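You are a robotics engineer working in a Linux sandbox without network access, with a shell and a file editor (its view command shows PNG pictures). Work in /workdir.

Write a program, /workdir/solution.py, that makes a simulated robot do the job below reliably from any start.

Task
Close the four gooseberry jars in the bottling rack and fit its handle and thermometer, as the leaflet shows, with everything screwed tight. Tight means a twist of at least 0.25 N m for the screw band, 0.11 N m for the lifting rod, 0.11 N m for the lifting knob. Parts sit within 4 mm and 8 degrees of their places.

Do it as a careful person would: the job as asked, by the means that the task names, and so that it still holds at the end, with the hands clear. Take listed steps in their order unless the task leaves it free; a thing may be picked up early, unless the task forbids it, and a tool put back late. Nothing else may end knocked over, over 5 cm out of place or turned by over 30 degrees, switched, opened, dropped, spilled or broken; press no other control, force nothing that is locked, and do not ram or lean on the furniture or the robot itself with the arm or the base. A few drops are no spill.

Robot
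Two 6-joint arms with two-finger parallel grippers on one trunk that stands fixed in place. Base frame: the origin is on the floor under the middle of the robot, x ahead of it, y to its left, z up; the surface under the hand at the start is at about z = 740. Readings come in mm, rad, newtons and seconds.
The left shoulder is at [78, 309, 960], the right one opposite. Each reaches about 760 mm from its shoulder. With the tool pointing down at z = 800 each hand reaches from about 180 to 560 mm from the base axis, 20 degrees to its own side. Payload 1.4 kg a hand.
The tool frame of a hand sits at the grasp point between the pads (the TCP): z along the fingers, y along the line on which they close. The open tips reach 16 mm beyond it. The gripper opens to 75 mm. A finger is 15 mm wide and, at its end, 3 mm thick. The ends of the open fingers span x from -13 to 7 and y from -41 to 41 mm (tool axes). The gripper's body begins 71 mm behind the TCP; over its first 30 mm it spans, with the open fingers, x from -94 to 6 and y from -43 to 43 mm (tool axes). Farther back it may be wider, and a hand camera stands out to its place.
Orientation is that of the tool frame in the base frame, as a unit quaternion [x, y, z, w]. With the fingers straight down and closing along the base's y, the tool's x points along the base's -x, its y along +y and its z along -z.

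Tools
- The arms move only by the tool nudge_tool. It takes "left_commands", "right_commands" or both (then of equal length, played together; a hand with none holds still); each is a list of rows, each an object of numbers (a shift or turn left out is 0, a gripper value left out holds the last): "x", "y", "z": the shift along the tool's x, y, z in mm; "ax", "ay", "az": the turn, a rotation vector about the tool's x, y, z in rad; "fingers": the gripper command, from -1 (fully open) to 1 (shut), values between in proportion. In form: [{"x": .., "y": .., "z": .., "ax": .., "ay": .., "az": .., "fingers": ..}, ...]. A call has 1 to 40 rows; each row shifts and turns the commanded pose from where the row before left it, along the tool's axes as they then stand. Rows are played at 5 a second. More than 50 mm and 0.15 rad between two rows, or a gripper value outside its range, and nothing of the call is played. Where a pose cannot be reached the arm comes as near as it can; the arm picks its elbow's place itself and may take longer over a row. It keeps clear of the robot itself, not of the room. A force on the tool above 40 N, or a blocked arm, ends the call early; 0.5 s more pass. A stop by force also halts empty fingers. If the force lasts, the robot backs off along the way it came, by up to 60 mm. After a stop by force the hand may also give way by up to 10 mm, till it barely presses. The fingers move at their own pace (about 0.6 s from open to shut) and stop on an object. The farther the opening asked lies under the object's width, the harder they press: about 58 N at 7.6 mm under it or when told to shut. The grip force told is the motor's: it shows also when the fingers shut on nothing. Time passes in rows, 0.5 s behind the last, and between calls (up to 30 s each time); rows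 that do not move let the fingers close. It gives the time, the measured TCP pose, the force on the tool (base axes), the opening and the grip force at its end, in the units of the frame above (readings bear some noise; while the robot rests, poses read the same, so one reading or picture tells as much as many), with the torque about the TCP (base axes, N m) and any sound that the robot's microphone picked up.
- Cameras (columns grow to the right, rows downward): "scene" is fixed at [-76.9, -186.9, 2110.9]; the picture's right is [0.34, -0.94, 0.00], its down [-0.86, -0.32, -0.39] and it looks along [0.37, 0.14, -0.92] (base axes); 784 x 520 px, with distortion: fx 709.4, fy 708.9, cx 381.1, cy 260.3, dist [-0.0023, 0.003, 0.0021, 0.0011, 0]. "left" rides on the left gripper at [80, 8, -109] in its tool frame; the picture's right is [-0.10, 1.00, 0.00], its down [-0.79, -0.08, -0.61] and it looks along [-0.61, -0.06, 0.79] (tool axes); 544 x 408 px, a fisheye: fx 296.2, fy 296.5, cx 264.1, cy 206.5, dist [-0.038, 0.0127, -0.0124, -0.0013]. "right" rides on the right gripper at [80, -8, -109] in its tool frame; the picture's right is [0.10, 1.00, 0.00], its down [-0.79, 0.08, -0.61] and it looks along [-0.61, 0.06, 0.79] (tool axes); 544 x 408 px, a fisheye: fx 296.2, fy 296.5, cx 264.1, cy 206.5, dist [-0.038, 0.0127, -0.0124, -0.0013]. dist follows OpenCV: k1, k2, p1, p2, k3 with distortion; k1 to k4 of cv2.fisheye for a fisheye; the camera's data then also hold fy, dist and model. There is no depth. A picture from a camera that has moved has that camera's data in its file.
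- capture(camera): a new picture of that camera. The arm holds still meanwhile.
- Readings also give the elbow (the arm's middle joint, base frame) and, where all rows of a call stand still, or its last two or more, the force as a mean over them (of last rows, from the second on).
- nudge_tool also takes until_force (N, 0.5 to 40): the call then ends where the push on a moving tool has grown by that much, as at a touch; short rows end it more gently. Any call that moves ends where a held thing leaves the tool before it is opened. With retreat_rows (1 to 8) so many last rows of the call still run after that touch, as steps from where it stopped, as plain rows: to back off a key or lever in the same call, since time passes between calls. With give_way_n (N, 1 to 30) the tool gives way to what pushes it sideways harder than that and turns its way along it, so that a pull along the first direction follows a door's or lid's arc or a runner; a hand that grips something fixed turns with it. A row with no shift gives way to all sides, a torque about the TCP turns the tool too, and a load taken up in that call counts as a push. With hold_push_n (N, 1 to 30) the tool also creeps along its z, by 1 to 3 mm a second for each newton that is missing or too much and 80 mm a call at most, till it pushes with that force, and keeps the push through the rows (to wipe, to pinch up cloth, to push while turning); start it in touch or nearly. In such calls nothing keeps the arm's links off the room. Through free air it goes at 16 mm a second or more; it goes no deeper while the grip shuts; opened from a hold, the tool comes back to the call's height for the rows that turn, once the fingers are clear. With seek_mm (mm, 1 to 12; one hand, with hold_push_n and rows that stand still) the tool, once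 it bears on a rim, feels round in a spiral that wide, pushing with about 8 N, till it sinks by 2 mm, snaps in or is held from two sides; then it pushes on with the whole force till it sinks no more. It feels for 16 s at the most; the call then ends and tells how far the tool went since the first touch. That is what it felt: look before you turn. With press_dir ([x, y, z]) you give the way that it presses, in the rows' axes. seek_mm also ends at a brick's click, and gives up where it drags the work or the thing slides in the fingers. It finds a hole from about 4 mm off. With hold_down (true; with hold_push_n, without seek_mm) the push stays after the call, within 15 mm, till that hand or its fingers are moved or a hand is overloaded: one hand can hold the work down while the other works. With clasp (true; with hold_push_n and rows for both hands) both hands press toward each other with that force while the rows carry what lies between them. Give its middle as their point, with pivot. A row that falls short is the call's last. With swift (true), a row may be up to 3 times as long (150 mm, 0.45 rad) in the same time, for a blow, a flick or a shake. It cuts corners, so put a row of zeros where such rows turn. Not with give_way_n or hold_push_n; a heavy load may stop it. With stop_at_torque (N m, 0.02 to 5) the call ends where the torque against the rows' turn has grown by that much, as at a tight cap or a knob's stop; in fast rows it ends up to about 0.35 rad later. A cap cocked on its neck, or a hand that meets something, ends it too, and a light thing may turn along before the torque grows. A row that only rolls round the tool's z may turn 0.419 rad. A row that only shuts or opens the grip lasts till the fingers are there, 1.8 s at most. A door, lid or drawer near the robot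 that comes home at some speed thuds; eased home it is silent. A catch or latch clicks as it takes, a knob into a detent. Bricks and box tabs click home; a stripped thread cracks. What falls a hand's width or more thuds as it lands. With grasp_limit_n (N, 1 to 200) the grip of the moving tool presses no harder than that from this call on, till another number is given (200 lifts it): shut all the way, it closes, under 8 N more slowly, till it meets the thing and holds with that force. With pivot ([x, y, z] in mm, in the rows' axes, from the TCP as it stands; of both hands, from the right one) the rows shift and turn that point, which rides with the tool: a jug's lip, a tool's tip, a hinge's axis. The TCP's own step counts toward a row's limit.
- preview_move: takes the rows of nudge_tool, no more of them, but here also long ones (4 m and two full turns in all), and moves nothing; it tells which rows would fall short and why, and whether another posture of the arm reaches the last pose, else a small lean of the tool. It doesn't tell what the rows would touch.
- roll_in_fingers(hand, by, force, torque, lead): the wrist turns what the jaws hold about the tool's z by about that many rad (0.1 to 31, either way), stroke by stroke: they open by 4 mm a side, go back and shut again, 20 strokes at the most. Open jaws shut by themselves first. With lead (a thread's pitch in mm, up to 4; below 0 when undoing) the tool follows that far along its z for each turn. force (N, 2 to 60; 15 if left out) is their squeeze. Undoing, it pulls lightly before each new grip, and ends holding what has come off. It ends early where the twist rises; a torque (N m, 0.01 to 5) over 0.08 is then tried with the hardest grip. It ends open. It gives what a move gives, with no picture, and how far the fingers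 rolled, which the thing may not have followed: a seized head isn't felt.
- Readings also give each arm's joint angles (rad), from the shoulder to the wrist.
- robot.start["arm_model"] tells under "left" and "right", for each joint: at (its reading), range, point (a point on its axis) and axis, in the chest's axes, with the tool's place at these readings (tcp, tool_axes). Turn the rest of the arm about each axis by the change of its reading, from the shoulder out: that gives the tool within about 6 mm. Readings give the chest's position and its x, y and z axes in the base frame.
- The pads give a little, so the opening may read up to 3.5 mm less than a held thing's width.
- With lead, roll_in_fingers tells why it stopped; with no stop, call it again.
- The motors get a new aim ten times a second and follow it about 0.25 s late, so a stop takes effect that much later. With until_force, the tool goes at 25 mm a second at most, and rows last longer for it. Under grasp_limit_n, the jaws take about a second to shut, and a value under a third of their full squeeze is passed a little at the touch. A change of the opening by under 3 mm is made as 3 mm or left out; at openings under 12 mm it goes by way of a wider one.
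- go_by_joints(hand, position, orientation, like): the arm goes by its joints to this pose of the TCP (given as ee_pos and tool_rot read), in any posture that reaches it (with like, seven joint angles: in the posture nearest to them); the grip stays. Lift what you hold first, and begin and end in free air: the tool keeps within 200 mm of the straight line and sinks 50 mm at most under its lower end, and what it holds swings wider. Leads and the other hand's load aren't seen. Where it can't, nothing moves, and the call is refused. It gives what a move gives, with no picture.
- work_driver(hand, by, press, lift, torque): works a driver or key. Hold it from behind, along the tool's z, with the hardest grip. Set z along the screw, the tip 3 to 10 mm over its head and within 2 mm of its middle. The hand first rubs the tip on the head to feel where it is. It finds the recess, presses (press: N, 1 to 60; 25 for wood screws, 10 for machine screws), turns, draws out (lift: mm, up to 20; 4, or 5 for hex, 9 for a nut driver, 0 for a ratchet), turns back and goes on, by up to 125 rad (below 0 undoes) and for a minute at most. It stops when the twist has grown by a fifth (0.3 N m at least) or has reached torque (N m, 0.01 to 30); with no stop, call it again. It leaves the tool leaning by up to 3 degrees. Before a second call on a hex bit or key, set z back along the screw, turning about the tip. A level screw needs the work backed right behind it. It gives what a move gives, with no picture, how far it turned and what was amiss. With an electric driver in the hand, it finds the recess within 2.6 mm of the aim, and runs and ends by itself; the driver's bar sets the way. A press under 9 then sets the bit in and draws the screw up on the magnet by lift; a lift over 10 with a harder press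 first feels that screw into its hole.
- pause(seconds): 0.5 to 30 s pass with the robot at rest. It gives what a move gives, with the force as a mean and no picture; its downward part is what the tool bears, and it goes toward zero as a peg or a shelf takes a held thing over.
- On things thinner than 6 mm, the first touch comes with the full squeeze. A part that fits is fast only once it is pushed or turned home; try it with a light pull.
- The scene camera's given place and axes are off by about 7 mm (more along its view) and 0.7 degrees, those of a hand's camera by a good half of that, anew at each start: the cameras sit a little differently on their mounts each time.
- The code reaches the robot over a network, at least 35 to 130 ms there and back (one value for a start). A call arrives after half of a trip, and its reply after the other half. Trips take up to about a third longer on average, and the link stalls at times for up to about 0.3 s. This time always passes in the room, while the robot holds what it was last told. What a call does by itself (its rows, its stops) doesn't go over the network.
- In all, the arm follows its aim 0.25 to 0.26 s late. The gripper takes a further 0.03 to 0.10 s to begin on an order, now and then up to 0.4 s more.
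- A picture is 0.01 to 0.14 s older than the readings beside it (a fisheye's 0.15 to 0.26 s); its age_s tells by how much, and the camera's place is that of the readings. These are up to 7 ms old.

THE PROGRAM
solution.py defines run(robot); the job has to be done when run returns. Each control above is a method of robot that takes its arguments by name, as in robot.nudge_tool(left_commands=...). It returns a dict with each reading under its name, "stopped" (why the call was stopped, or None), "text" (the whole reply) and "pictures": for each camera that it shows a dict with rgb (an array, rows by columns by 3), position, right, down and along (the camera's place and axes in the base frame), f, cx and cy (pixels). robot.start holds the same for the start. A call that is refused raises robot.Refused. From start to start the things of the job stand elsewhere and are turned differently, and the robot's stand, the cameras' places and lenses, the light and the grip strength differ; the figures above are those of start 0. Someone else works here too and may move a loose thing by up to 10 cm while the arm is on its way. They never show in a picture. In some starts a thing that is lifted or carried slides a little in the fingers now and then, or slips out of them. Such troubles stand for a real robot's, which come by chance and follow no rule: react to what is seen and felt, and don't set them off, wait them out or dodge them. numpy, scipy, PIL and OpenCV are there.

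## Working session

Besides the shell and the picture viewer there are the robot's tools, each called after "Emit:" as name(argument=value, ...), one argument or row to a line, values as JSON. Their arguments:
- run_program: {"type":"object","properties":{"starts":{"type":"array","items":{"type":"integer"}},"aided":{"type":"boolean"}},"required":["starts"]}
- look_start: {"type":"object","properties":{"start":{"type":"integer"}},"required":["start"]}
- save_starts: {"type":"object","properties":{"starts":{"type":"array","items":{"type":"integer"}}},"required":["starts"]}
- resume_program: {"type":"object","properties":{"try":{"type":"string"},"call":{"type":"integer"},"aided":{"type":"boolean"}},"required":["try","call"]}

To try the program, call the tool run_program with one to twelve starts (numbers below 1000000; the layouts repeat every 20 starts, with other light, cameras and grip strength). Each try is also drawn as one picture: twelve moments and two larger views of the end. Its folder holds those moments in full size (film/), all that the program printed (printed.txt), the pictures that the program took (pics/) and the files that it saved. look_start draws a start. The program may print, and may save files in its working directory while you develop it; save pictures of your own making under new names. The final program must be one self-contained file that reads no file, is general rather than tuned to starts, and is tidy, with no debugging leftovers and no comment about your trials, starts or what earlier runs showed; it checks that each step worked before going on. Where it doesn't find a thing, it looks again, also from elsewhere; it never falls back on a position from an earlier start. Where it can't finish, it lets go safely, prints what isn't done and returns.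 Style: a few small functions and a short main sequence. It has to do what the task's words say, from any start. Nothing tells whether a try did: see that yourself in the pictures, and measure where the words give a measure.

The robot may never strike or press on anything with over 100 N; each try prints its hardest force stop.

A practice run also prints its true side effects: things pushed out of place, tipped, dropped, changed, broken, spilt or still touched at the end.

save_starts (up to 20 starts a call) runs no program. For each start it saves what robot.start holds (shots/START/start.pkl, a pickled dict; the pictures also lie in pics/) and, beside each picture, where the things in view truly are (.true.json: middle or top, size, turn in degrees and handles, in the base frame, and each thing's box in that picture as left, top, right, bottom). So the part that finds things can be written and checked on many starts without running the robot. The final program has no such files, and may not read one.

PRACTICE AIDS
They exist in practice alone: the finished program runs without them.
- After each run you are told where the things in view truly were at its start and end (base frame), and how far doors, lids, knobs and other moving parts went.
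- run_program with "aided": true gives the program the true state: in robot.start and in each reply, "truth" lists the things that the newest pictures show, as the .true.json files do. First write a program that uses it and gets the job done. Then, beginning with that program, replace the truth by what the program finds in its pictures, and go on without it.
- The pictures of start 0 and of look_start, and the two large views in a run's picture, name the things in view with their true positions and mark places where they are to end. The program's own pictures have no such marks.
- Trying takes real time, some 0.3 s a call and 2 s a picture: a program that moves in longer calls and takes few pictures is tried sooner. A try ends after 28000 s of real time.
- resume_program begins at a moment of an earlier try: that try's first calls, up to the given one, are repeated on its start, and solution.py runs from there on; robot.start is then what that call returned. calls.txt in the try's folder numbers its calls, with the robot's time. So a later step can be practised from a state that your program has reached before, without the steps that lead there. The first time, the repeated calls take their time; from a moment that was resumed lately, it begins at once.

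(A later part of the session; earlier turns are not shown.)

```bash
cd /workdir; cat src/e_parts.py src/f_find.py
```

```text
# ---------------------------------------------------------------- the parts' shapes

ANY = np.zeros(3)
RED = np.array([1, -1, 0.0]) / 1.4


class Kind:
    """A part as a stack of cylinders (radius, bottom, top), with its tint against wood and other marked edges.

    Above the height smooth the stack stands for a rounded shape, of which only the silhouette shows.
    It may be found with any of its leans (degrees); rests tells at which leans it may be let go, and how it then settles."""

    def __init__(self, name, stack, **traits):
        self.name, self.stack = name, np.array(stack, float)
        self.tint, self.marks, self.smooth, self.rests = ANY, None, np.inf, {0: 0}
        vars(self).update(traits, bulk=np.array(traits.get("bulk", stack), float))
        self.hull = np.vstack([radius * compass(12) + z * UP for radius, *ends in self.bulk for z in ends])
        self.size = len(self.outline(np.array([100, 0, 200])).points)

    def crosses(self, points, rays):
        """Whether rays from points run into the stack."""
        radius, bottom, top = self.stack.T[:, :, None]
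        square, half = (rays[:, :2] ** 2).sum(1) + 1e-9, (points * rays)[:, :2].sum(1)
        root = half ** 2 - square * ((points[:, :2] ** 2).sum(1) - (radius - 0.1) ** 2)
        side = (-half + np.sqrt(np.maximum(root, 0)) * [[[-1]], [[1]]]) / square
        ends = (np.array([bottom + 0.1, top - 0.1]) - points[:, 2]) / (rays[:, 2] + 1e-9)
        return (np.minimum(side[1], ends.max(0)) > np.maximum(np.maximum(side[0], ends.min(0)), 0) + 1e-6).any(0)

    def outline(self, eye):
        """The edges that show from an eye (in the part's frame)."""
        rows = []
        for radius, bottom, top in self.stack:
            out = compass(int(radius * 1.6) + 8)
            rows += [np.hstack([radius * out + z * UP, np.cross(UP, out), out + up * UP]) for z, up in ((bottom, -1), (top, 1))]
            graze = np.arccos(min(radius / (np.hypot(*eye[:2]) + 1e-9), 1))
            for angle in np.arctan2(eye[1], eye[0]) + np.array([-graze, graze]):
                out = np.array([np.cos(angle), np.sin(angle), 0])
                rows += [np.r_[radius * out + z * UP, UP, out] for z in np.arange(bottom + 2, top - 1, 4 / np.sin(graze + 0.01))]
        points, along, across = np.split(np.vstack(rows), 3, 1)
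        sight = unit(eye - points)
        outer = ~self.crosses(points, -sight)
        edges = Edges(points, along, across, -self.tint * outer[:, None])
        edges = edges[~self.crosses(points, sight) & (outer | (points[:, 2] < self.smooth))]
        return edges + self.marks(eye) if self.marks else edges


def opening(radius, height, change, side=1):
    """Marks for a hole in a part's top (side 1) or bottom (side -1)."""
    edges = circle(height * UP, radius, change, int(radius * 1.6) + 8)
    return lambda eye: edges[:None if side * (eye[2] - height) > 15 else 0]


def flats(eye):
    """Marks for the jar's six sides."""
    edges = hexagon(0 * UP, 26, ANY) + hexagon(48 * UP, 26, ANY)
    edges = edges[facing(edges, eye) > 0]
    out = np.repeat(compass(6), 8, 0)
    corners = Edges(30 * out + np.tile(np.linspace(4, 44, 8), 6)[:, None] * UP, UP, np.cross(UP, out), ANY)
    return edges + corners[(unit(eye * [1, 1, 0]) * out).sum(1) > -0.45]


def neck(eye):
    """Marks for the jar's neck, and for its contents, which show through the glass only from the side."""
    aside = unit(np.cross(UP, eye))
    lines = [(21.8, 55, 68, 4)] + [(22.2, 4, 40, 9)] * int(abs(unit(eye - 30 * UP)[2]) < 0.75)
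    sides = [segment(radius * out + low * UP, radius * out + high * UP, out, ANY, count)
             for radius, low, high, count in lines for out in (aside, -aside)]
    return sum(sides, circle(68.8 * UP, 21.6, ANY, 44))


JAR = Kind("jar", [(22, 47.6, 48), (12.8, 48, 61.1)], tint=-RED, marks=neck, bulk=[(28, 0, 48), (21.7, 48, 73)],
           count=4, middle=30, leans=(0, 14, 84), rests={0: 0, 90: 90})
RING = Kind("ring", [(21.9, 0, 3.5)], tint=RED, marks=opening(16.7, 3.5, RED), count=4, middle=2, leans=(0, 25))
LID = Kind("lid", [(20.9, 7.3, 11.2), (11.6, 11.2, 20.8)], tint=-RED, bulk=[(12.5, 0, 7), (21.5, 7, 11), (12, 11, 22)],
           count=4, middle=12, leans=(0, 25))
BAND = Kind("band", [(25.5, 0, 19.5)], marks=opening(14.7, 20.5, BRIGHT), count=4, middle=15, leans=(0, 15))
THERMOMETER = Kind("thermometer", [(6.85, 0, 124.3), (8.1, 124.3, 141.4)], count=1, middle=133, leans=(0,),
                   rests={90: 90})
ROD = Kind("rod", [(7.9, 0, 14.5), (6, 14.5, 87), (9.85, 87, 109), (3.7, 109, 120.8)], count=1, middle=112, leans=(0,),
           rests={0: 0, 90: 90})
KNOB = Kind("knob", [(10.6, 0, 16), (18.4, 16, 28), (15, 28.3, 30), (11, 28.3, 31.6), (6, 28.3, 33)], smooth=28.1,
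            marks=opening(4.2, 0, BRIGHT, -1), count=1, middle=20, leans=(0, 180, 90, 62), rests={0: 0, 90: 90, 105: 90})
KINDS = (JAR, RING, LID, BAND, THERMOMETER, ROD, KNOB)

FLATS = Kind("flats", [(22, 3, 47.5)], marks=flats)
HOLDER = Kind("holder", [(17, 0, 31)], middle=15)
PUCK = Kind("puck", [(19.5, -12, 0), (16, 0, 4)], middle=0)
POCKET = Kind("pocket", [(33, 0, RIM)], middle=14)
TUBE = Kind("sleeve", [(10, 6, 50)], marks=opening(7, 50, BRIGHT), middle=50)
STUD = Kind("stud", [(8, 6, 19.5), (3.7, 19.5, 33)], middle=33)


# ---------------------------------------------------------------- finding the parts

def doubled(directions):
    x, y = np.moveaxis(directions, -1, 0)
    return np.stack([x * x - y * y, 2 * x * y], -1)


def grain(colours, sharpness=0):
    """The direction of the edges in a picture as a doubled angle, up to 1 in size."""
    slopes = np.stack([cv2.Sobel(np.log(colours + 20), -1, 1 - k, k) / 8 for k in (0, 1)], 3)
    angles = doubled(slopes).sum(2)
    size = np.linalg.norm(angles, axis=2) + 1e-9
    return angles * ((size / maximum_filter(size, 3)) ** sharpness / (size + 0.0015))[..., None]


def hues(view, pixels):
    """How much redder and how much bluer than the view's wood some pixels are."""
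    wood = view.pixels(table_grid(20, TABLE, view.eye * [0, 1, 0] + [480, 0, 0], (150, 200)))
    ratios = [np.log(view.colours(p) + 12) @ np.float32([[1, 0], [-1, -1], [0, 1]]) for p in (pixels, wood[view.shows(wood)])]
    return np.moveaxis(ratios[0] - np.median(ratios[1], 0), -1, 0) if len(ratios[1]) else np.zeros((2, *pixels.shape[:-1]))


def roundness(view, pixels):
    return grain(view.colours(pixels))


def greenness(view, pixels):
    red, blue = hues(view, pixels)
    return (np.clip((-red - 0.45 * blue - 0.08) / 0.15, 0, 1) * (red > -0.24))[..., None]


def redness(view, pixels):
    return np.clip(hues(view, pixels)[0] - 0.4, 0, 0.5)[..., None]


def steepness(view, pixels):
    colours = cv2.GaussianBlur(np.log(view.colours(pixels) + 20), (0, 0), 2.2)
    return np.sqrt(sum(cv2.Sobel(colours, -1, 1 - k, k) ** 2 for k in (0, 1)).sum(2, keepdims=True))


def mosaic(views, cue, height):
    """A grid over the table at a height, and what the views together show of a cue there."""
    grid = table_grid(2, TABLE + height, (470, 0), (270, 680))
    total, weight = 0, 0.3
    for view in views:
        pixels = view.pixels(grid)
        trust = cv2.erode(np.float32(view.shows(pixels)), None, iterations=5 if cue is steepness else 1)
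        trust = trust * (300 / np.linalg.norm(grid - view.eye, axis=2)) ** 3
        total, weight = total + trust[..., None] * cue(view, pixels), weight + trust
    return grid, total / weight[..., None]


def places(views, cue, height, inner, outer):
    """Places at a height where the views agree on a cue between two radii, the plainest first."""
    grid, shown = mosaic(views, cue, height)
    around = table_grid(2, 0, (0, 0), (outer, outer))[..., 1::-1]
    radius = np.linalg.norm(around, axis=2, keepdims=True)
    kernel = (radius >= inner) * (radius <= outer) / (radius + 4)
    kernel = kernel / kernel.sum() * (doubled(unit(around)) if cue is roundness else 1)
    score = sum(cv2.filter2D(shown[..., k], -1, kernel[..., k]) for k in range(shown.shape[2]))
    peaks = (score == maximum_filter(score, outer + 1)) & (score > 0.01)
    return sorted(zip(score[peaks], grid[peaks]), key=lambda peak: -peak[0])[:60]


def plain_spots(views):
    """Places in front of the robot round which no edge of a board or of anything else shows."""
    grid, shown = mosaic(views, steepness, 5)
    edges = cv2.dilate(np.float32(shown), cv2.getStructuringElement(cv2.MORPH_ELLIPSE, (35, 35)))[::10, ::10]
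    spots = grid[::10, ::10]
    near = (np.abs(spots[..., 0] - 420) < 150) & (np.abs(spots[..., 1]) < 480)
    return spots[near & (edges < np.percentile(edges[near], 25))]


def tint_at(views, place):
    """How much redder and bluer a place is than what lies around it."""
    rings = [place + np.vstack([r * compass(24) for r in radii]) for radii in ((7, 13, 17, 19), (36, 46, 56))]
    return np.mean([hues(v, v.pixels(rings[0])).mean(1) - np.median(hues(v, v.pixels(rings[1])), 1) for v in views], 0)


def nearest_views(views, place, count):
    around = place + 25 * compass(6)
    showing = [view for view in views if view.shows(view.pixels(around)).sum() > 4]
    return sorted(showing, key=lambda view: np.linalg.norm(view.eye - place))[:count]


def crowding(points, normals):
    """How many edge points lie along with each one; edges that fall together in a picture count once."""
    apart = points[:, None] - points
    return np.exp(-(apart * normals).sum(2) ** 2 / 4 - (apart ** 2).sum(2) / 25).sum(1)


def slide(views, kind, pose, shifts=np.zeros((1, 3)), every=1):
    """How well the views show a part at a pose, for each of some shifts; a view may be 2 mm out."""
    total = 0
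    for view in views:
        edges = kind.outline(carry(inverse(pose), view.eye))[::every]
        middle = carry(pose, edges.points.mean(0))
        pitch = max(view.focal[0] / np.linalg.norm(middle - view.eye), 0.8)
        moves = (view.pixels(middle + shifts) - view.pixels(middle)) / pitch
        half = np.ceil(np.abs(moves).max(0)) + 2
        grid = table_grid(1, 0, (0, 0), half)[..., :2]
        pixels, normals = edges.drawn(view, pose)
        met = (sample(view.grain, pixels + pitch * grid[:, :, None]) * doubled(normals)).sum(3)
        scores = (met - 0.12 * view.shows(pixels)) @ np.minimum(2.8 / crowding(pixels / pitch, normals), every) / kind.size
        total = total + sample(np.float32(maximum_filter(scores, 3)), (moves + half)[:, ::-1])
    return total / max(len(views), 1)


def likeness(views, kind, pose):
    """How plainly the views show a part at a pose; a jar's faint edges are helped by the green of its contents."""
    score = np.max(slide(views, kind, pose))
    if kind is JAR and views:
        inside = carry(pose, np.vstack([17 * compass(8) + z * UP for z in (10, 25, 40)]))
        score += 0.1 * np.mean([greenness(view, view.pixels(inside)) for view in views])
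    return score


def attitudes(lean):
    """Ways to stand or lie with this lean."""
    count = 1 if lean % 180 == 0 else 16 if 45 < lean < 135 else 10
    return [spin(360 * i / count) @ turn([np.radians(lean), 0, 0]) for i in range(count)]


def resting(kind, axes, place, level):
    """The part's pose with its blob over a place and its lowest point on a level."""
    pose = frame(place - axes @ (kind.middle * UP), axes)
    return shifted(pose, (level - carry(pose, kind.hull)[:, 2].min()) * UP)


SHIFTS = block(np.arange(-14, 15, 2), np.arange(-14, 15, 2), np.arange(-12, 17, 2))
STANDING = [2, 2, 0.5, 0.01, 0.01, 0.01]


def levelled(views, kind, poses):
    """Where a part nearly stands on the table, a board or a puck: its poses, fitted anew as standing there."""
    standing = {}
    for pose, level in itertools.product(poses, (TABLE, BOARD, PUCK_TOP)[:3 if kind is RING else 2]):
        if abs(level - pose[2, 3]) < 9 and lean(pose) < 35:
            standing.setdefault(level, resting(kind, spin(heading(pose)), carry(pose, kind.middle * UP), level))
    return [fit_pose(views, pose, kind.outline, STANDING, (5, 4, 3, 2, 2)).pose for pose in standing.values()]


def best_match(views, kind, poses):
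    """The best score and pose of a part near any of some poses; standing level is the likeliest."""
    trials = []
    for pose in poses:
        scores = slide(views, kind, pose, SHIFTS, 2) + np.zeros(len(SHIFTS))
        trials.append((scores.max() * (1.2 if lean(pose) < 1 else 1), shifted(pose, SHIFTS[scores.argmax()])))
    best = [pose for _, pose in sorted(trials, key=lambda trial: -trial[0])[:4]]
    poses = [fit_pose(views, pose, kind.outline, [4, 4, 4, 8, 8, 8], (5, 4, 3, 2), kind.middle * UP).pose for pose in best]
    trials = [(likeness(views, kind, pose), pose) for pose in poses + levelled(views, kind, sorted(best + poses, key=lean))]
    return max(trials, key=lambda trial: trial[0] + (0.03 + 0.1 * abs(trial[0])) * (lean(trial[1]) < 0.1))


def starts(kind, place, level=TABLE + 8):
    """The ways in which a part may rest at a place."""
    return [resting(kind, axes, place, level) for lean in kind.leans for axes in attitudes(lean)]


class Thing:
    def __init__(self, kind, pose):
        self.kind, self.pose = kind, pose

    @property
    def place(self):
        return carry(self.pose, self.kind.middle * UP)

    @property
    def top(self):
        return carry(self.pose, self.kind.hull)[:, 2].max()

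    def covers(self, points):
        """How far points are outside the part (below 0: inside)."""
        local = carry(inverse(self.pose), points)[..., None, :]
        radius, bottom, top = self.kind.bulk.T
        out, over = np.hypot(local[..., 0], local[..., 1]) - radius, np.abs(local[..., 2] - (bottom + top) / 2) - (top - bottom) / 2
        return (np.hypot(np.maximum(out, 0), np.maximum(over, 0)) + np.minimum(np.maximum(out, over), 0)).min(-1)


LOW = (roundness, 24, 8, 28)
SEARCHES = {  # where to look, how many places to try, and the limits of the tint there
    RING: (LOW, 6, (0.05, -0.2), (1, 1)),
    LID: (LOW, 6, (-1, -0.12), (-0.07, 1)),
    BAND: (LOW, 7, (-0.1, -1), (1, 0.08)),
    JAR: ((greenness, 35, 0, 24), 6, (-1, -1), (0.15, 0.03)),
    THERMOMETER: ((redness, 143, 0, 10), 2, (-9, -9), (9, 9)),
    ROD: ((roundness, 118, 3, 12), 6, (-9, -9), (9, 9)),
    KNOB: (LOW, 10, (-0.08, -0.4), (0.3, 0.12))}


STANDS = {RING: (PUCK, PUCK_TOP), THERMOMETER: (HOLDER, BOARD)}


def in_rack(rack, place):
    return np.abs(carry(inverse(rack), place)[:2]).max() < 88


def find_things(views, rack, wanted, taken):
    """The wanted number of each kind, as far as the views show them away from the rack and from places taken."""
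    maps, things = functools.cache(lambda cue: places(views, *cue)), []

    def vacant(kind, place):
        others = [other for other in things + taken if other.kind is not STANDS.get(kind, [None])[0]]
        near = [np.hypot(*(place - other.place)[:2]) < other.kind.bulk[:, 0].max() + 12 for other in others]
        return not in_rack(rack, place) and not any(near)

    for kind, (cue, tries, low, high) in SEARCHES.items():
        trials = []
        for strength, place in maps(cue) if wanted[kind] else []:
            near = nearest_views(views, place, 8) if len(trials) < tries and vacant(kind, place) else []
            if near and np.all((low < tint_at(near, place)) & (tint_at(near, place) < high)):
                score, pose = best_match(near[:6], kind, starts(kind, place))
                trials.append((score + strength / 2, Thing(kind, pose)))
        for _, thing in sorted(trials, key=lambda trial: -trial[0]):
            if sum(other.kind is kind for other in things) < wanted[kind] and vacant(kind, thing.place):
                things.append(thing)
        taken = taken + [Thing(HOLDER, thing.pose) for thing in things if thing.kind is kind is THERMOMETER]
    return things
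```

```bash
cd /workdir; cat src/g_plan.py src/h_look.py
```

```text
# ---------------------------------------------------------------- grasps and free ways

PAD = (1, 0, 11)


class Hold:
    """A way to grip a part: the point of its axis at a height comes to lie at a point of the tool (pad)."""

    def __init__(self, height, width, force, opening, pitches=range(-20, 61, 5), pad=PAD, yaws=np.arange(0, 360, 7.5)):
        self.height, self.width, self.force, self.opening, self.pad = height, width, force, opening, np.array(pad, float)
        self.pitches, self.yaws = np.array(pitches), np.array(yaws)
        axes = np.array([[pointing(yaw, pitch) for yaw in self.yaws] for pitch in pitches])
        self.grasps = frame(height * UP - axes @ self.pad, axes)


ACROSS = Hold(2, 43.9, 200, 53, range(-10, 46, 5), (-1, 0, 4), range(15, 360, 30))
WALL = Hold(0.5, 5.4, 10, 22, pad=(3, -19.3, 15))
HOLDS = {  # the first one serves to fit the part
    JAR: [Hold(33, 51.7, 30, 72, yaws=range(0, 360, 60)), Hold(60, 43.2, 200, 57, range(-70, 71, 10)),
          Hold(18, 59.5, 200, 72, range(-130, 131, 10), yaws=range(30, 360, 60))],
    RING: [WALL],
    LID: [Hold(18.5, 23.5, 20, 37)],
    BAND: [Hold(15, 51, 25, 70)],
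    THERMOMETER: [Hold(131, 16.5, 30, 34), Hold(85, 12.6, 30, 30, range(-90, 91, 10))],
    ROD: [Hold(96, 19.5, 30, 38), Hold(60, 11.6, 30, 30, range(-90, 91, 10))],
    KNOB: [Hold(21, 36.7, 25, 56), Hold(7, 20.7, 30, 38, range(100, 261, 5))]}


def off_body(points):
    """How far points are from the trunk and from the shoulders' columns."""
    x, y, z = np.moveaxis(points, -1, 0)
    return np.minimum(np.maximum(x - 170, z - 844), np.hypot(np.hypot(x - 60, np.abs(y) - 300), np.maximum(z - 912, 0)) - 95)


def clearance(poses, shape, things):
    """How far a shape (points in the tool's frame) keeps from things, boards and robot in each pose, up to 40 mm."""
    points = hand_points(poses, shape)
    gaps = np.minimum(points[..., 2] - np.where(shape[:, 2] > -5, TABLE - 6, BOARD), np.minimum(off_body(points), 40))
    for thing in things:
        hull = carry(thing.pose, thing.kind.hull)
        near = ((points > hull.min(0) - 40) & (points < hull.max(0) + 40)).all(-1)
        gaps[near] = np.minimum(gaps[near], thing.covers(points[near]))
    return (gaps - 3 * (shape[:, 2] < -30)).min(-1)


def strain(arm, poses, shape, things, rise=0, spare=12):
    """How awkward tool poses are: near the joints' ends, near things, or leaning; inf where they will not do."""
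    angles, room = arm.chain.readings_for(poses)
    room = np.minimum(room, arm.chain.readings_for(shifted(poses, rise * UP))[1] + 0.02) if rise else room
    room = np.minimum(room, np.minimum((poses[..., 0, 3] - 205) / 100, 1.3 - arm.outward * angles[..., 0]))
    clear = np.zeros(room.shape)
    clear[room > 0.03] = clearance(poses[room > 0.03], shape, things)
    cost = (6 * np.maximum(0.4 - room, 0) + 3 * np.maximum(1 - clear / spare, 0) ** 2 + 2 * np.arccos(-poses[..., 2, 2].clip(-1, 1)) ** 2
            + 0.3 * angles[..., 5] ** 2 + 0.5 * (angles[..., 4] - np.pi / 2) ** 2)
    return np.where(clear > spare / 6, cost, np.inf)


def reachable(arm, pose):
    """The pose, drawn in toward the shoulder as far as it has to be."""
    poses = shifted(pose, np.arange(0, 240, 3)[:, None] * unit((arm.chain.points[0] - pose[:3, 3]) * [1, 1, 0]))
    return poses[np.argmax(arm.chain.readings_for(poses)[1] > 0.03)]


def over(pose, height):
    """A tool pose drawn back upward, in the plane between its fingers, by one height or by many."""
    return shifted(pose, np.multiply.outer(height, unit(UP - pose[2, 1] * pose[:3, 1])))


def ways(arm, goal):
    """Lists of postures that lead to a goal: the direct one, then ever higher ones."""
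    start, end = arm.pose, arm.postures([goal])[0]
    yield arm.swing_path(arm.angles, end)
    for level in np.arange(min(start[2, 3], goal[2, 3]) + 25, TABLE + 330, 25):
        first, last = (reachable(arm, over(pose, level - pose[2, 3])) if pose[2, 3] < level - 5 else pose for pose in (start, goal))
        rise, fall = arm.postures(line(start, first, 25)), arm.postures([last, *line(last, goal, 20)])
        yield np.vstack([rise, arm.swing_path(rise[-1], fall[0]), fall[1:]])


def travel(scene, arm, goal, width=None, **options):
    """Take the hand and what it holds to a pose, by the lowest way that keeps clear."""
    shape = np.vstack([hand_shape(arm.width), arm.shape(width or OPEN)])
    things = [thing for thing in scene.things if thing is not arm.load]
    best = None
    for path in ways(arm, reachable(arm, goal)):
        steps = np.vstack([arm.angles, path])
        poses = arm.chain.true_tool(np.vstack([steps, (steps[1:] + steps[:-1]) / 2]))
        clear = clearance(poses, shape, things)
        needs = [clear[end] - 2 + 0.1 * np.linalg.norm(poses[:, :3, 3] - poses[end, :3, 3], axis=1) for end in (0, len(path))]
        lack = (np.minimum(np.minimum(*needs), 22) - clear).max()
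        best = min(best or (np.inf,), (lack, path), key=lambda way: way[0])
        if lack < 0:
            break
    if not arm.follow_angles(best[1], width=width, **options):
        raise Trouble(f"the {arm.side} hand was stopped on its way")


class Leg:
    """An arm's best way to take a part from one pose to another in a hold."""

    def __init__(self, arm, hold, end, takes, puts):
        self.arm, self.hold, self.end = arm, hold, end
        costs = takes.min(1) + puts.min(1)
        self.cost, self.grasp = costs.min(), hold.grasps[costs.argmin(), takes[costs.argmin()].argmin()]


def cheapest(legs):
    return min(legs, key=lambda leg: leg.cost)


def strains(scene, arm, hold, pose, thing, rise):
    """The strain of each of a hold's grasps, with the part at a pose; those that have failed there count more."""
    poses = pose @ hold.grasps
    costs = strain(arm, poses, hand_shape(hold.opening), scene.around(Thing(thing.kind, pose), thing), rise)
    for failed in arm.failed:
        costs = costs + 2 * np.exp(-((poses - failed)[..., :3, :] ** 2 * [4, 4, 4, 0.002]).sum((-1, -2)))
    return costs


def fitter(scene, thing, seat):
    """A function that gives the best leg from any pose of a part to its seat."""
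    hold, rise = HOLDS[thing.kind][0], seat.fitting.depth + 6
    puts = {arm: strains(scene, arm, hold, seat.pose, thing, rise) for arm in scene.arms}
    return lambda pose: cheapest(Leg(arm, hold, seat.pose, strains(scene, arm, hold, pose, thing, 0.7 * rise), puts[arm]) for arm in puts)


def free_spots(scene, thing):
    """Some plain places with room for a part, well apart from each other, those nearest to it first."""
    room = np.min([other.covers(scene.spots + 10 * UP) for other in scene.things if other is not thing], 0)
    spots = []
    for spot in sorted(scene.spots[room > min(60, np.median(room))], key=lambda spot: np.linalg.norm(spot - thing.place)):
        if all(np.linalg.norm(spot - other) > 70 for other in spots):
            spots.append(spot)
    return spots


def rest_poses(kind, spots):
    """Pairs of poses for a part at some spots, were they on a board: as it is let go, and as it settles."""
    return [[resting(kind, axes, spot + axes @ UP * (kind.middle - kind.bulk[-1, 2] / 2), BOARD) for axes in pair]
            for spot in spots for leans in kind.rests.items() for pair in list(zip(*map(attitudes, leans)))[::2]]


def relay_legs(scene, thing, onward):
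    """First legs to places on the table; those cost less from which the part can be taken on to its seat."""
    takes = {(arm, hold): strains(scene, arm, hold, thing.pose, thing, 15) for arm in scene.arms for hold in HOLDS[thing.kind]}
    legs = []
    for end, settled in rest_poses(thing.kind, free_spots(scene, thing)[:10]):
        firsts = [Leg(arm, hold, end, costs, strains(scene, arm, hold, end, thing, 25)) for (arm, hold), costs in takes.items()
                  if costs.min() < np.inf]
        if firsts and cheapest(firsts).cost < np.inf:
            legs.append(cheapest(firsts))
            legs[-1].cost += min(onward(settled).cost, 50) + np.linalg.norm(end[:3, 3] - thing.place) / 300
    return legs


# ---------------------------------------------------------------- keeping track of things

class Missing(Trouble):
    """A part is not where it was thought to be."""


class Scene:
    """The arms, the rack, the loose parts, the things that stay where they are, and plain spots on the table."""

    def __init__(self, robot):
        self.arms = [Arm(robot, side) for side in ("left", "right")]
        self.rack, self.loose, self.fixed, self.spots = None, [], [], None

    @property
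    def things(self):
        return self.loose + self.fixed

    def under(self, thing):
        """The fixed things on a part's axis."""
        return [other for other in self.fixed if np.hypot(*(other.place - thing.place)[:2]) < 3]

    def around(self, thing, *spared):
        return [other for other in self.things if other not in (*self.under(thing), thing, *spared)]

    def nearer_arm(self, place):
        return min(self.arms, key=lambda arm: np.linalg.norm(place - arm.chain.points[0]))

    def note_stand(self, thing):
        """Keep track of the puck or the holder that a part is on."""
        stand, level = STANDS.get(thing.kind, (None, 0))
        if lean(thing.pose) < 3 and abs(thing.pose[2, 3] - level) < 3:
            others = [other for other in self.fixed if other.kind is not stand or np.hypot(*(other.place - thing.place)[:2]) > 35]
            self.fixed = others + [Thing(stand, thing.pose)]

    def rack_outline(self, eye):
        jars = [thing.place for thing in self.fixed if thing.kind is JAR]
        return rack_outline(eye, [np.argmin(np.linalg.norm(carry(self.rack, POCKETS) - jar, axis=1)) for jar in jars])

    def park(self, but=None):
        for arm in self.arms:
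            pose = frame([230, arm.outward * 480, TABLE + 230], pointing(arm.outward * 20))
            if arm is not but and np.linalg.norm(gap(arm.pose, pose)) > 40:
                travel(self, arm, pose)


def survey(scene, arm):
    """Views of the arm's half of the table, from above all that stands on it."""
    side, views = arm.outward, []
    scene.park(but=arm)
    for reach, pitch, angle in [(375, 5, a) for a in (40, 13, -13, -40)] + [(260, -10, a) for a in (-48, -15, 20, 55)]:
        place = arm.chain.points[0] + spin(side * angle) @ [reach, 0, 0]
        travel(scene, arm, frame([*place[:2], TABLE + 235], pointing(0.8 * side * angle, pitch)), width=OPEN, rest=1)
        views.append(arm.look())
    return views


def take_stock(scene, views):
    """Add the parts that are unaccounted for to the scene."""
    wanted = {kind: kind.count - sum(thing.kind is kind for thing in scene.things) for kind in KINDS}
    for thing in find_things(views, scene.rack, wanted, scene.things):
        scene.loose.append(thing)
        scene.note_stand(thing)
    scene.spots = plain_spots(views)


def get_bearings(scene):
    """Calibrate both arms on the rack and find all the parts."""
    views, sightings = [], {}
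    for arm in scene.arms:
        seen = survey(scene, arm)
        scene.rack = learn_arm(arm, seen, sightings)
        views += seen
    for view in views:
        view.place()
    scene.fixed = [Thing(kind, scene.rack @ frame(place))
                   for kind, place in [(POCKET, pocket) for pocket in POCKETS] + [(TUBE, SLEEVE), (STUD, 0 * UP)]]
    take_stock(scene, views)


def stations(scene, arm, place, distances=(185, 220, 270)):
    """Two poses from which the camera has a free view of a place, from near by and from different sides."""
    axes = np.array([pointing(bearing(arm, place) + yaw, pitch) for yaw in range(-60, 61, 15) for pitch in range(-10, 51, 10)])
    poses = np.concatenate([aimed(arm, place, axes, distance) for distance in distances])
    sights = (poses @ arm.chain.mount)[:, :3, 3] - place
    things = [thing for thing in scene.things if thing is not arm.load]
    costs = strain(arm, poses, arm.shape(), things, spare=40) + np.linalg.norm(sights, axis=1) / 40
    if costs.min() == np.inf:
        raise Trouble(f"the {arm.side} camera cannot be brought to look at {np.round(place)}")
    for thing in things:
        if np.hypot(*(thing.place - place)[:2]) > 20:
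            costs += np.maximum(22 - thing.covers(place + sights[:, None] * np.linspace(0.2, 1, 12)[:, None]).min(1), 0) / 5
    apart = np.linalg.norm(unit(sights)[:, None] - unit(sights), axis=2)
    pair = np.unravel_index(np.argmin(costs[:, None] + costs + 12 * np.maximum(0.55 - apart, 0)), apart.shape)
    return sorted(poses[list(pair)], key=lambda pose: np.linalg.norm(gap(arm.pose, pose) * [1, 1, 1, 150, 150, 150]))


def look_closely(scene, arm, place, *distances):
    views = []
    scene.park(but=arm)
    for pose in stations(scene, arm, place, *distances):
        travel(scene, arm, pose, width=None if arm.load else OPEN, rest=1)
        views.append(check_load(arm) if arm.load else arm.look())
    return views


def find_rack(scene, arm):
    """Look for the rack, which may have been moved, and move all that is in it along."""
    views = look_closely(scene, arm, scene.rack[:3, 3], (300, 350, 400))
    fits = []
    for view in views:
        for guess in (scene.rack, frame(rack_guess(view)[1][:3, 3], scene.rack[:3, :3])):
            pose = spot_rack(view, guess, 30, range(-30, 31, 6), outline=scene.rack_outline).pose
            level = frame(view.ground(view.pixels(pose[:3, 3]), TABLE), spin(heading(pose)))
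            fits.append(fit_pose(views, level, scene.rack_outline, [8, 8, 0.3, 0.02, 0.02, 4], (8, 6, 4, 3, 2, 2)))
    best = max(fits, key=lambda fit: fit.count)
    if best.share < 0.5:
        raise Trouble("the rack is not to be seen")
    for thing in scene.things:
        if in_rack(scene.rack, thing.place) and thing is not arm.load:
            thing.pose = best.pose @ inverse(scene.rack) @ thing.pose
    scene.rack = best.pose


def turn_to_flats(views, pose):
    """A jar's pose, turned about its axis to where its six sides show."""
    poses = [pose @ frame(axes=spin(yaw)) for yaw in range(-30, 30, 3)]
    return poses[np.argmax([np.max(slide(views, FLATS, pose)) for pose in poses])]


def refine(views, thing, spread):
    """Fit a part's pose to views; returns how well the last of them shows it."""
    thing.pose = fit_pose(views, thing.pose, thing.kind.outline, spread, (5, 4, 3, 2, 2), thing.kind.middle * UP).pose
    return likeness(views[-1:], thing.kind, thing.pose)


def inspect(scene, arm, thing):
    """Look at a loose part from near by and measure its pose; returns the views."""
    views = look_closely(scene, arm, thing.place)
    poses = [thing.pose] + starts(thing.kind, thing.place, thing.pose[2, 3] if in_rack(scene.rack, thing.place) else TABLE + 8)
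    score, pose = best_match(views, thing.kind, poses)
    if score < (0.11 if thing.kind is JAR else 0.07):
        raise Missing(f"the {thing.kind.name} is not where it was")
    thing.pose = turn_to_flats(views, pose) if thing.kind is JAR and lean(pose) < 45 else pose
    scene.note_stand(thing)
    return views


def centred(held, hold):
    """A part's pose in the tool's frame after the fingers have closed on it."""
    grasp = inverse(min(hold.grasps.reshape(-1, 4, 4), key=lambda grasp: -np.trace(held[:3, :3] @ grasp[:3, :3])))
    tilt = np.arctan2(np.cross(grasp[:3, 2], held[:3, 2])[1], grasp[:3, 2] @ held[:3, 2])
    point = carry(held, hold.height * UP) * [1, 0, 1] + hold.pad * [0, 1, 0]
    return frame(point, turn([0, tilt, 0]) @ grasp[:3, :3]) @ frame(-hold.height * UP)


def check_load(arm, sinking=12):
    """Feel whether the part is still in the fingers and see how far it has slid; returns the view, with the part masked."""
    thing, view = arm.load, arm.look()
    arm.check_grip()
    own = copy.copy(view)
    own.pose = arm.chain.true_mount()
    if thing.kind is not JAR:
        depths = np.arange(sinking + 1)
        shifts = -np.outer(depths, arm.pose[2, :3] * [1, 0, 1])
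        start = shifted(arm.held, shifts[np.argmax(slide([own], thing.kind, arm.held, shifts) - 0.004 * depths)])
        arm.held = fit_pose([own], start, thing.kind.outline, [0.6, 0.3, 0.6, 0.4, 0.8, 0.4], (4, 3, 2, 2), arm.hold.height * UP).pose
    thing.pose = arm.pose @ arm.held
    hide(view, carry(thing.pose, thing.kind.hull), 2)
    return view


def rack_moved(scene, view):
    """Whether a view shows that the rack is not where it is thought to be."""
    fit = fit_pose([view], scene.rack, scene.rack_outline, [2, 2, 0.7, 0.1, 0.1, 0.5], (5, 4, 3, 2, 2))
    return fit.share < 0.45 and fit.count > 25 * fit.share


def aim_at(scene, view, seat):
    """Correct a seat's pose by what the view shows of the things that the part goes on."""
    base = seat.base
    if base.kind in (POCKET, STUD, TUBE):
        fit = fit_pose([view], scene.rack, scene.rack_outline, [1.5, 1.5, 0.7, 0.1, 0.1, 0.3], (5, 4, 3, 2, 2))
        pose = fit.pose @ inverse(scene.rack) @ base.pose
    else:
        fit = fit_pose([view], base.pose, base.kind.outline, [1, 1, 0.4, 0.1, 0.1, 0.1], (5, 4, 3, 2, 2), base.kind.middle * UP)
        pose = fit.pose
    return shifted(seat.pose, pose[:3, 3] - base.pose[:3, 3]) if fit.share > 0.3 else seat.pose
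```

```bash
cd /workdir; cat src/i_work.py src/j_job.py
```

```text
# ---------------------------------------------------------------- handling the parts

class Fitting:
    """How a part goes on its base: the height of its foot when let go, how far it sinks in on the way there,
    how much farther it is screwed, by about what angle, and the twist at which the screwing ends."""

    def __init__(self, base, height, depth, thread=0, angle=0, twist=0):
        self.base, self.height, self.depth, self.thread, self.angle, self.twist = base, height, depth, thread, angle, twist


FITTINGS = {JAR: Fitting(POCKET, 8, 20), RING: Fitting(JAR, 70, 3), LID: Fitting(JAR, 65, 8),
            BAND: Fitting(JAR, 64, 12, 6, 555, 0.35), THERMOMETER: Fitting(TUBE, 8, 42),
            ROD: Fitting(STUD, 27, 6, 7.5, 2150, 0.2), KNOB: Fitting(ROD, 116.5, 4.5, 7.5, 2150, 0.2)}
TRIES = [(0, 0), (1.5, 0), (-1.5, 0), (0, 1.5), (0, -1.5), (3, 0), (-3, 0), (1.8, 1.8), (-1.8, -1.8), (1.8, -1.8), (-1.8, 1.8)]
ASIDE = (0, 4.5)


class Seat:
    """The place where a part belongs."""

    def __init__(self, kind, base):
        self.kind, self.base, self.fitting = kind, base, FITTINGS[kind]

    @property
    def pose(self):
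        return self.base.pose @ frame(self.fitting.height * UP)

    def has(self, thing):
        miss = thing.place - Thing(self.kind, self.pose).place
        return np.hypot(*miss[:2]) < 3 and -4 - self.fitting.thread < miss[2] < 3.5 and lean(thing.pose) < 7


def hover(thing, hold):
    """How far over a grasp the fingertips are clear of the part."""
    return max(thing.top - carry(thing.pose, hold.height * UP)[2] + 15, 25)


def approach(arm, goal):
    """Bring the open fingers down round a part."""
    arm.glide(over(goal, 19), step=12)
    arm.lower(over(goal, [12, 5.5, 0]))
    arm.settle(goal, 1.2, 3)


def reach_for(scene, arm, thing, hold, grasp, views):
    """Go over a part, make sure that it is still there, and lower the fingers round it."""
    scene.park(but=arm)
    travel(scene, arm, over(thing.pose @ grasp, hover(thing, hold)), width=hold.opening, rest=1)
    views = [view for view in views if view.chain is arm.chain] + [arm.look()]
    if refine(views, thing, STANDING if lean(thing.pose) < 0.1 else [2] * 6) < 0:
        raise Trouble(f"the {thing.kind.name} is no longer under the hand")
    goal = thing.pose @ grasp
    approach(arm, over(goal, 3) if hold is WALL else goal)
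    if hold is WALL:
        arm.glide(over(goal, -2), step=4)


def take(scene, leg, thing, views):
    arm, hold = leg.arm, leg.hold
    reach_for(scene, arm, thing, hold, leg.grasp, views)
    arm.grip(0, grasp_limit_n=hold.force)
    if abs(arm.width - hold.width) > 2.5:
        arm.failed.append(thing.pose @ leg.grasp)
        let_go(arm, hold)
        raise Trouble(f"the fingers did not get the {thing.kind.name}")
    arm.load, arm.hold, arm.held = thing, hold, centred(inverse(arm.pose) @ thing.pose, hold)
    check_load(arm, 0)
    arm.glide(over(arm.pose, 40 if thing.kind is THERMOMETER else 14), step=8)
    arm.glide(reachable(arm, shifted(arm.pose, 12 * UP)), rest=1)
    arm.check_grip()


def let_go(arm, hold):
    """Open the fingers and draw them up clear of the part."""
    arm.follow([arm.pose], width=11 if hold is WALL else hold.opening, rest=2, grasp_limit_n=200)
    arm.load = None
    arm.glide(over(arm.pose, 12), step=8)
    arm.glide(reachable(arm, over(arm.pose, 35)), step=15, width=OPEN if hold is WALL else None, rest=1)


def carry_over(scene, arm, end, height, rise):
    """Bring the held part to that height over a pose; returns how it is to be turned there, and a view from there."""
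    spins = frame(axes=np.array([spin(yaw) for yaw in arm.hold.yaws]))
    goals = end @ spins @ inverse(arm.held)
    things = scene.around(Thing(arm.load.kind, end), arm.load)
    costs = [strain(arm, goals, hand_shape(arm.hold.opening), things, *margins) for margins in ((rise, 12), (0, 1))]
    costs = np.minimum(costs[0], costs[1] + 50)
    if costs.min() == np.inf:
        raise Trouble(f"the {arm.load.kind.name} cannot be put down as it is held")
    travel(scene, arm, shifted(goals[costs.argmin()], height * UP), rest=1)
    return spins[costs.argmin()], check_load(arm)


def press(arm, goal, height):
    """Lower the hand softly toward a height over a goal; returns the height that it has got to."""
    arm.glide(shifted(goal, height * UP), step=4, rest=1)
    return arm.pose[2, 3] - goal[2, 3]


def push_home(arm, goal, depth, by_touch):
    """Lower a part into its seat; where it stops on the rim, lift it and try a little to the side.

    A seat too shallow to tell by the height alone is told by a first touch beside it."""
    rim, first = None if by_touch else depth, True
    for offset in [ASIDE] * by_touch + TRIES + [ASIDE] * by_touch:
        aim = shifted(goal, spin(heading(goal)) @ [*offset, 0])
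        arm.glide(shifted(aim, (depth + (17 if first else 11)) * UP), step=12, rest=1)
        arm.lower(shifted(aim, np.outer(depth + np.array([10, 4] if first else [4]), UP)))
        height, first = press(arm, aim, max(depth - 8, -3)), False
        if -3 < depth - 8 and height < depth - 4:
            height = press(arm, aim, -3)
        arm.check_grip()
        rim = max(height, rim or 0) if by_touch else rim
        if height < rim - max(depth / 2, 2.3):
            return
        arm.glide(shifted(arm.pose, (aim[2, 3] + depth + 5 - arm.pose[2, 3]) * UP), step=8)
    raise Trouble(f"the {arm.load.kind.name} does not go in")


def put_in(scene, arm, seat):
    thing, depth = arm.load, seat.fitting.depth
    height = max(depth + 32, max(other.top for other in scene.fixed if other.kind in (POCKET, JAR, LID)) + 12 - seat.pose[2, 3])
    turned, view = carry_over(scene, arm, seat.pose, height, depth + 8)
    if rack_moved(scene, view):
        find_rack(scene, arm)
        turned, view = carry_over(scene, arm, seat.pose, height, depth + 8)
    goal = aim_at(scene, view, seat) @ turned @ inverse(arm.held)
    if thing.kind is RING:
        arm.glide(shifted(goal, 20 * UP), step=12, rest=1)
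        arm.lower(shifted(goal, np.outer([13, 7], UP)))
        press(arm, goal, 0)
    else:
        push_home(arm, goal, depth, thing.kind in (ROD, KNOB))
    thing.pose = seat.pose
    let_go(arm, arm.hold)


def put_down(scene, arm, end):
    """Lower the held part till it rests on the table or on a board, and let go."""
    thing = arm.load
    goal = end @ carry_over(scene, arm, end, 30, 25)[0] @ inverse(arm.held)
    arm.lower(shifted(goal, np.outer([18, 7], UP)))
    for height in (-5, -10, -15):
        if press(arm, goal, height) > height + 3:
            break
    thing.pose = arm.pose @ arm.held
    let_go(arm, arm.hold)


def landing_leg(scene, ring):
    """A short way for a ring from its puck to a free place on the board, best along the flats of the fingers."""
    start, legs = frame(ring.pose[:3, 3]), []
    middle = np.mean([thing.place for thing in scene.fixed if thing.kind in (PUCK, HOLDER)] or [ring.place], 0)
    takes = {arm: strains(scene, arm, ACROSS, start, ring, 25) for arm in scene.arms}
    for way in compass(12, 15):
        end = shifted(start, 52 * way)
        room = min(other.covers(end[:3, 3] - 6 * UP) for other in scene.around(ring))
        cost = np.linalg.norm(end[:3, 3] - middle) / 10 + max(30 - room, 0) / 2
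        cost = cost + 10 * np.abs(ACROSS.grasps[..., :3, 1] @ way)
        for arm in scene.arms:
            costs = takes[arm] + cost + strains(scene, arm, ACROSS, shifted(end, 3 * UP), ring, 25)
            legs.append(Leg(arm, ACROSS, end, costs, np.zeros(costs.shape)))
    return cheapest(legs)


def hop(scene, ring, leg, views):
    """Lift a ring off the boss of its puck and set it on the board in one quick move: gripped across, it soon creeps out."""
    arm, way = leg.arm, unit(leg.end[:3, 3] - ring.pose[:3, 3])
    ring.pose = frame(ring.pose[:3, 3])
    reach_for(scene, arm, ring, ACROSS, leg.grasp, views)
    poses = shifted(arm.pose, np.array([along * way + height * UP for along, height in ((0, 20), (45, 18), (52, 3))]))
    arm.grip(41.2, grasp_limit_n=200)
    if not arm.follow(poses):
        arm.follow(poses[-1:])
    let_go(arm, ACROSS)
    ring.pose = frame([*leg.end[:2, 3], BOARD])


def widest_stroke(scene, thing, pose):
    """An arm and its tool poses for a long, easy, clockwise turn of a part."""
    hold, best = HOLDS[thing.kind][0], (np.inf,)
    for arm in scene.arms:
        costs = worst = strains(scene, arm, hold, pose, thing, 12)
        for count in range(2, 26):
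            worst = np.maximum(worst, np.roll(costs, count - 1, 1))
            pitch, first = np.unravel_index(worst.argmin(), worst.shape)
            if worst.min() + 40 / count < best[0]:
                best = worst.min() + 40 / count, arm, pose @ hold.grasps[pitch, first - np.arange(count)]
    if best[0] == np.inf:
        raise Trouble(f"no hand can turn the {thing.kind.name}")
    return best[1:]


def stroke(arm, poses, hold, twist):
    """Grip, turn till the twist has grown by that much, and go back open; returns the angle turned and whether it has."""
    arm.settle(poses[0], 1.5, 2)
    arm.grip(0, grasp_limit_n=200)
    if abs(arm.width - hold.width) > 3.5:
        let_go(arm, hold)
        raise Trouble("the part to be screwed is not between the fingers")
    stopped = not arm.follow(shifted(poses[1:], (arm.pose[2, 3] - poses[0, 2, 3] - 2) * UP), stop_at_torque=twist)
    reached = np.argmin([np.linalg.norm(gap(arm.pose, pose)[3:]) for pose in poses])
    arm.follow([arm.pose], width=hold.opening - 4, rest=1)
    arm.follow(poses[reached::-1])
    return reached * hold.yaws[1], stopped


def tighten(scene, thing, seat):
    """Screw a part down till strokes in a row end at its twist: two, or more where that comes early."""
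    hold, fitting = HOLDS[thing.kind][0], seat.fitting
    end = shifted(seat.pose, -fitting.thread * UP)
    arm, poses = widest_stroke(scene, thing, end)
    scene.park(but=arm)
    travel(scene, arm, over(poses[0], hover(thing, hold) + fitting.thread), width=hold.opening, rest=1)
    check_seated(arm, thing, seat)
    approach(arm, poses[0])
    total, stops = 0, 0
    while stops < (2 if total > 0.8 * fitting.angle else 4) and total < fitting.angle + 900:
        angle, stopped = stroke(arm, poses, hold, fitting.twist)
        total, stops = total + angle + 5, stops + 1 if stopped else 0
    thing.pose = end
    let_go(arm, hold)
    if stops < 2:
        raise Trouble(f"the {thing.kind.name} does not get tight")
    check_seated(arm, thing, seat)


def check_seated(arm, thing, seat):
    """Look whether a part sits where it belongs."""
    seen = Thing(thing.kind, thing.pose)
    if refine([arm.look()], seen, [1.5, 1.5, 1, 3, 3, 3]) < 0 or not seat.has(seen):
        raise Trouble(f"the {thing.kind.name} does not seem to sit right")


def next_leg(scene, thing, seat):
    """The leg to a part's seat; for a ring on its puck, the one that takes it off."""
    leg = fitter(scene, thing, seat)(thing.pose)
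    raised = thing.kind is RING and thing.pose[2, 3] > BOARD + 6 and not in_rack(scene.rack, thing.place)
    on_puck = any(other.kind is PUCK for other in scene.under(thing))
    return landing_leg(scene, thing) if raised and (on_puck or leg.cost == np.inf) else leg


def bring(scene, thing, seat):
    """Take a part one step nearer to its seat; True once it is in."""
    leg = next_leg(scene, thing, seat)
    views = inspect(scene, leg.arm if leg.cost < np.inf else scene.nearer_arm(thing.place), thing)
    if seat.has(thing):
        thing.pose = seat.pose
        return True
    leg = direct = next_leg(scene, thing, seat)
    if direct.cost == np.inf and direct.hold is not ACROSS:
        leg = cheapest([direct] + relay_legs(scene, thing, fitter(scene, thing, seat)))
    if leg.cost == np.inf:
        raise Trouble(f"no hand can take the {thing.kind.name}")
    if leg.hold is ACROSS:
        hop(scene, thing, leg, views)
        return False
    take(scene, leg, thing, views)
    if leg is not direct:
        put_down(scene, leg.arm, leg.end)
        return False
    put_in(scene, leg.arm, seat)
    check_seated(leg.arm, thing, seat)
    return True


# ---------------------------------------------------------------- the job

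def search_again(scene):
    """Look over the whole table for the parts that are unaccounted for."""
    views = [view for arm in scene.arms for view in survey(scene, arm)]
    scene.loose = [thing for thing in scene.loose if likeness(nearest_views(views, thing.place, 4), thing.kind, thing.pose) > 0.03]
    take_stock(scene, views)


def easiest(scene, seat):
    """The loose part that is best brought to a seat."""
    if sum(thing.kind is seat.kind for thing in scene.things) < seat.kind.count:
        search_again(scene)
    things = [thing for thing in scene.loose if thing.kind is seat.kind]
    if not things:
        raise Trouble(f"no {seat.kind.name} is to be seen")
    return min(things, key=lambda thing: fitter(scene, thing, seat)(thing.pose).cost)


def free_hands(scene):
    """Put down what a hand still holds; what has slipped out lies somewhere under the hand."""
    for arm in scene.arms:
        if arm.holding:
            ends = [end for end, _ in rest_poses(arm.load.kind, free_spots(scene, arm.load)[:6])]
            shape, spins = arm.shape(), frame(axes=np.array([spin(yaw) for yaw in arm.hold.yaws]))
            put_down(scene, arm, min(ends, key=lambda end: strain(arm, end @ spins @ inverse(arm.held), shape, [], 25).min()))
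        elif arm.load:
            pose = arm.pose @ arm.held
            arm.load.pose = resting(arm.load.kind, pose[:3, :3], carry(pose, arm.load.kind.middle * UP), BOARD)
            arm.load = None


def install(scene, seat):
    """Fetch a part, fit it and screw it tight; what goes wrong is tried again."""
    thing, troubled = None, False
    for _ in range(12):
        try:
            if troubled:
                free_hands(scene)
                if thing and in_rack(scene.rack, thing.place):
                    find_rack(scene, scene.nearer_arm(thing.place))
            thing, troubled = thing or easiest(scene, seat), False
            if bring(scene, thing, seat):
                if seat.fitting.twist:
                    tighten(scene, thing, seat)
                scene.loose.remove(thing)
                scene.fixed.append(thing)
                return
        except Trouble as trouble:
            print(f"Trying again: {trouble}.")
            troubled = True
            if isinstance(trouble, Missing):
                scene.loose.remove(thing)
                thing = None
    raise Trouble(f"a {seat.kind.name} could not be fitted")


def clear_away(scene):
    """Leave the hands empty and out of the way."""
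    try:
        free_hands(scene)
        scene.park()
    except Trouble as trouble:
        print(f"The hands are not clear: {trouble}.")


def run(robot):
    scene = Scene(robot)
    try:
        get_bearings(scene)
        for kind in KINDS:
            for base in [thing for thing in scene.fixed if thing.kind is FITTINGS[kind].base]:
                install(scene, Seat(kind, base))
        print("All done.")
    except (Trouble, robot.Refused) as trouble:
        lacking = {kind.name: kind.count - sum(thing.kind is kind for thing in scene.fixed) for kind in KINDS}
        print(f"Not finished: {trouble}. Still to be fitted:", ", ".join(f"{n} x {name}" for name, n in lacking.items() if n))
    clear_away(scene)
```

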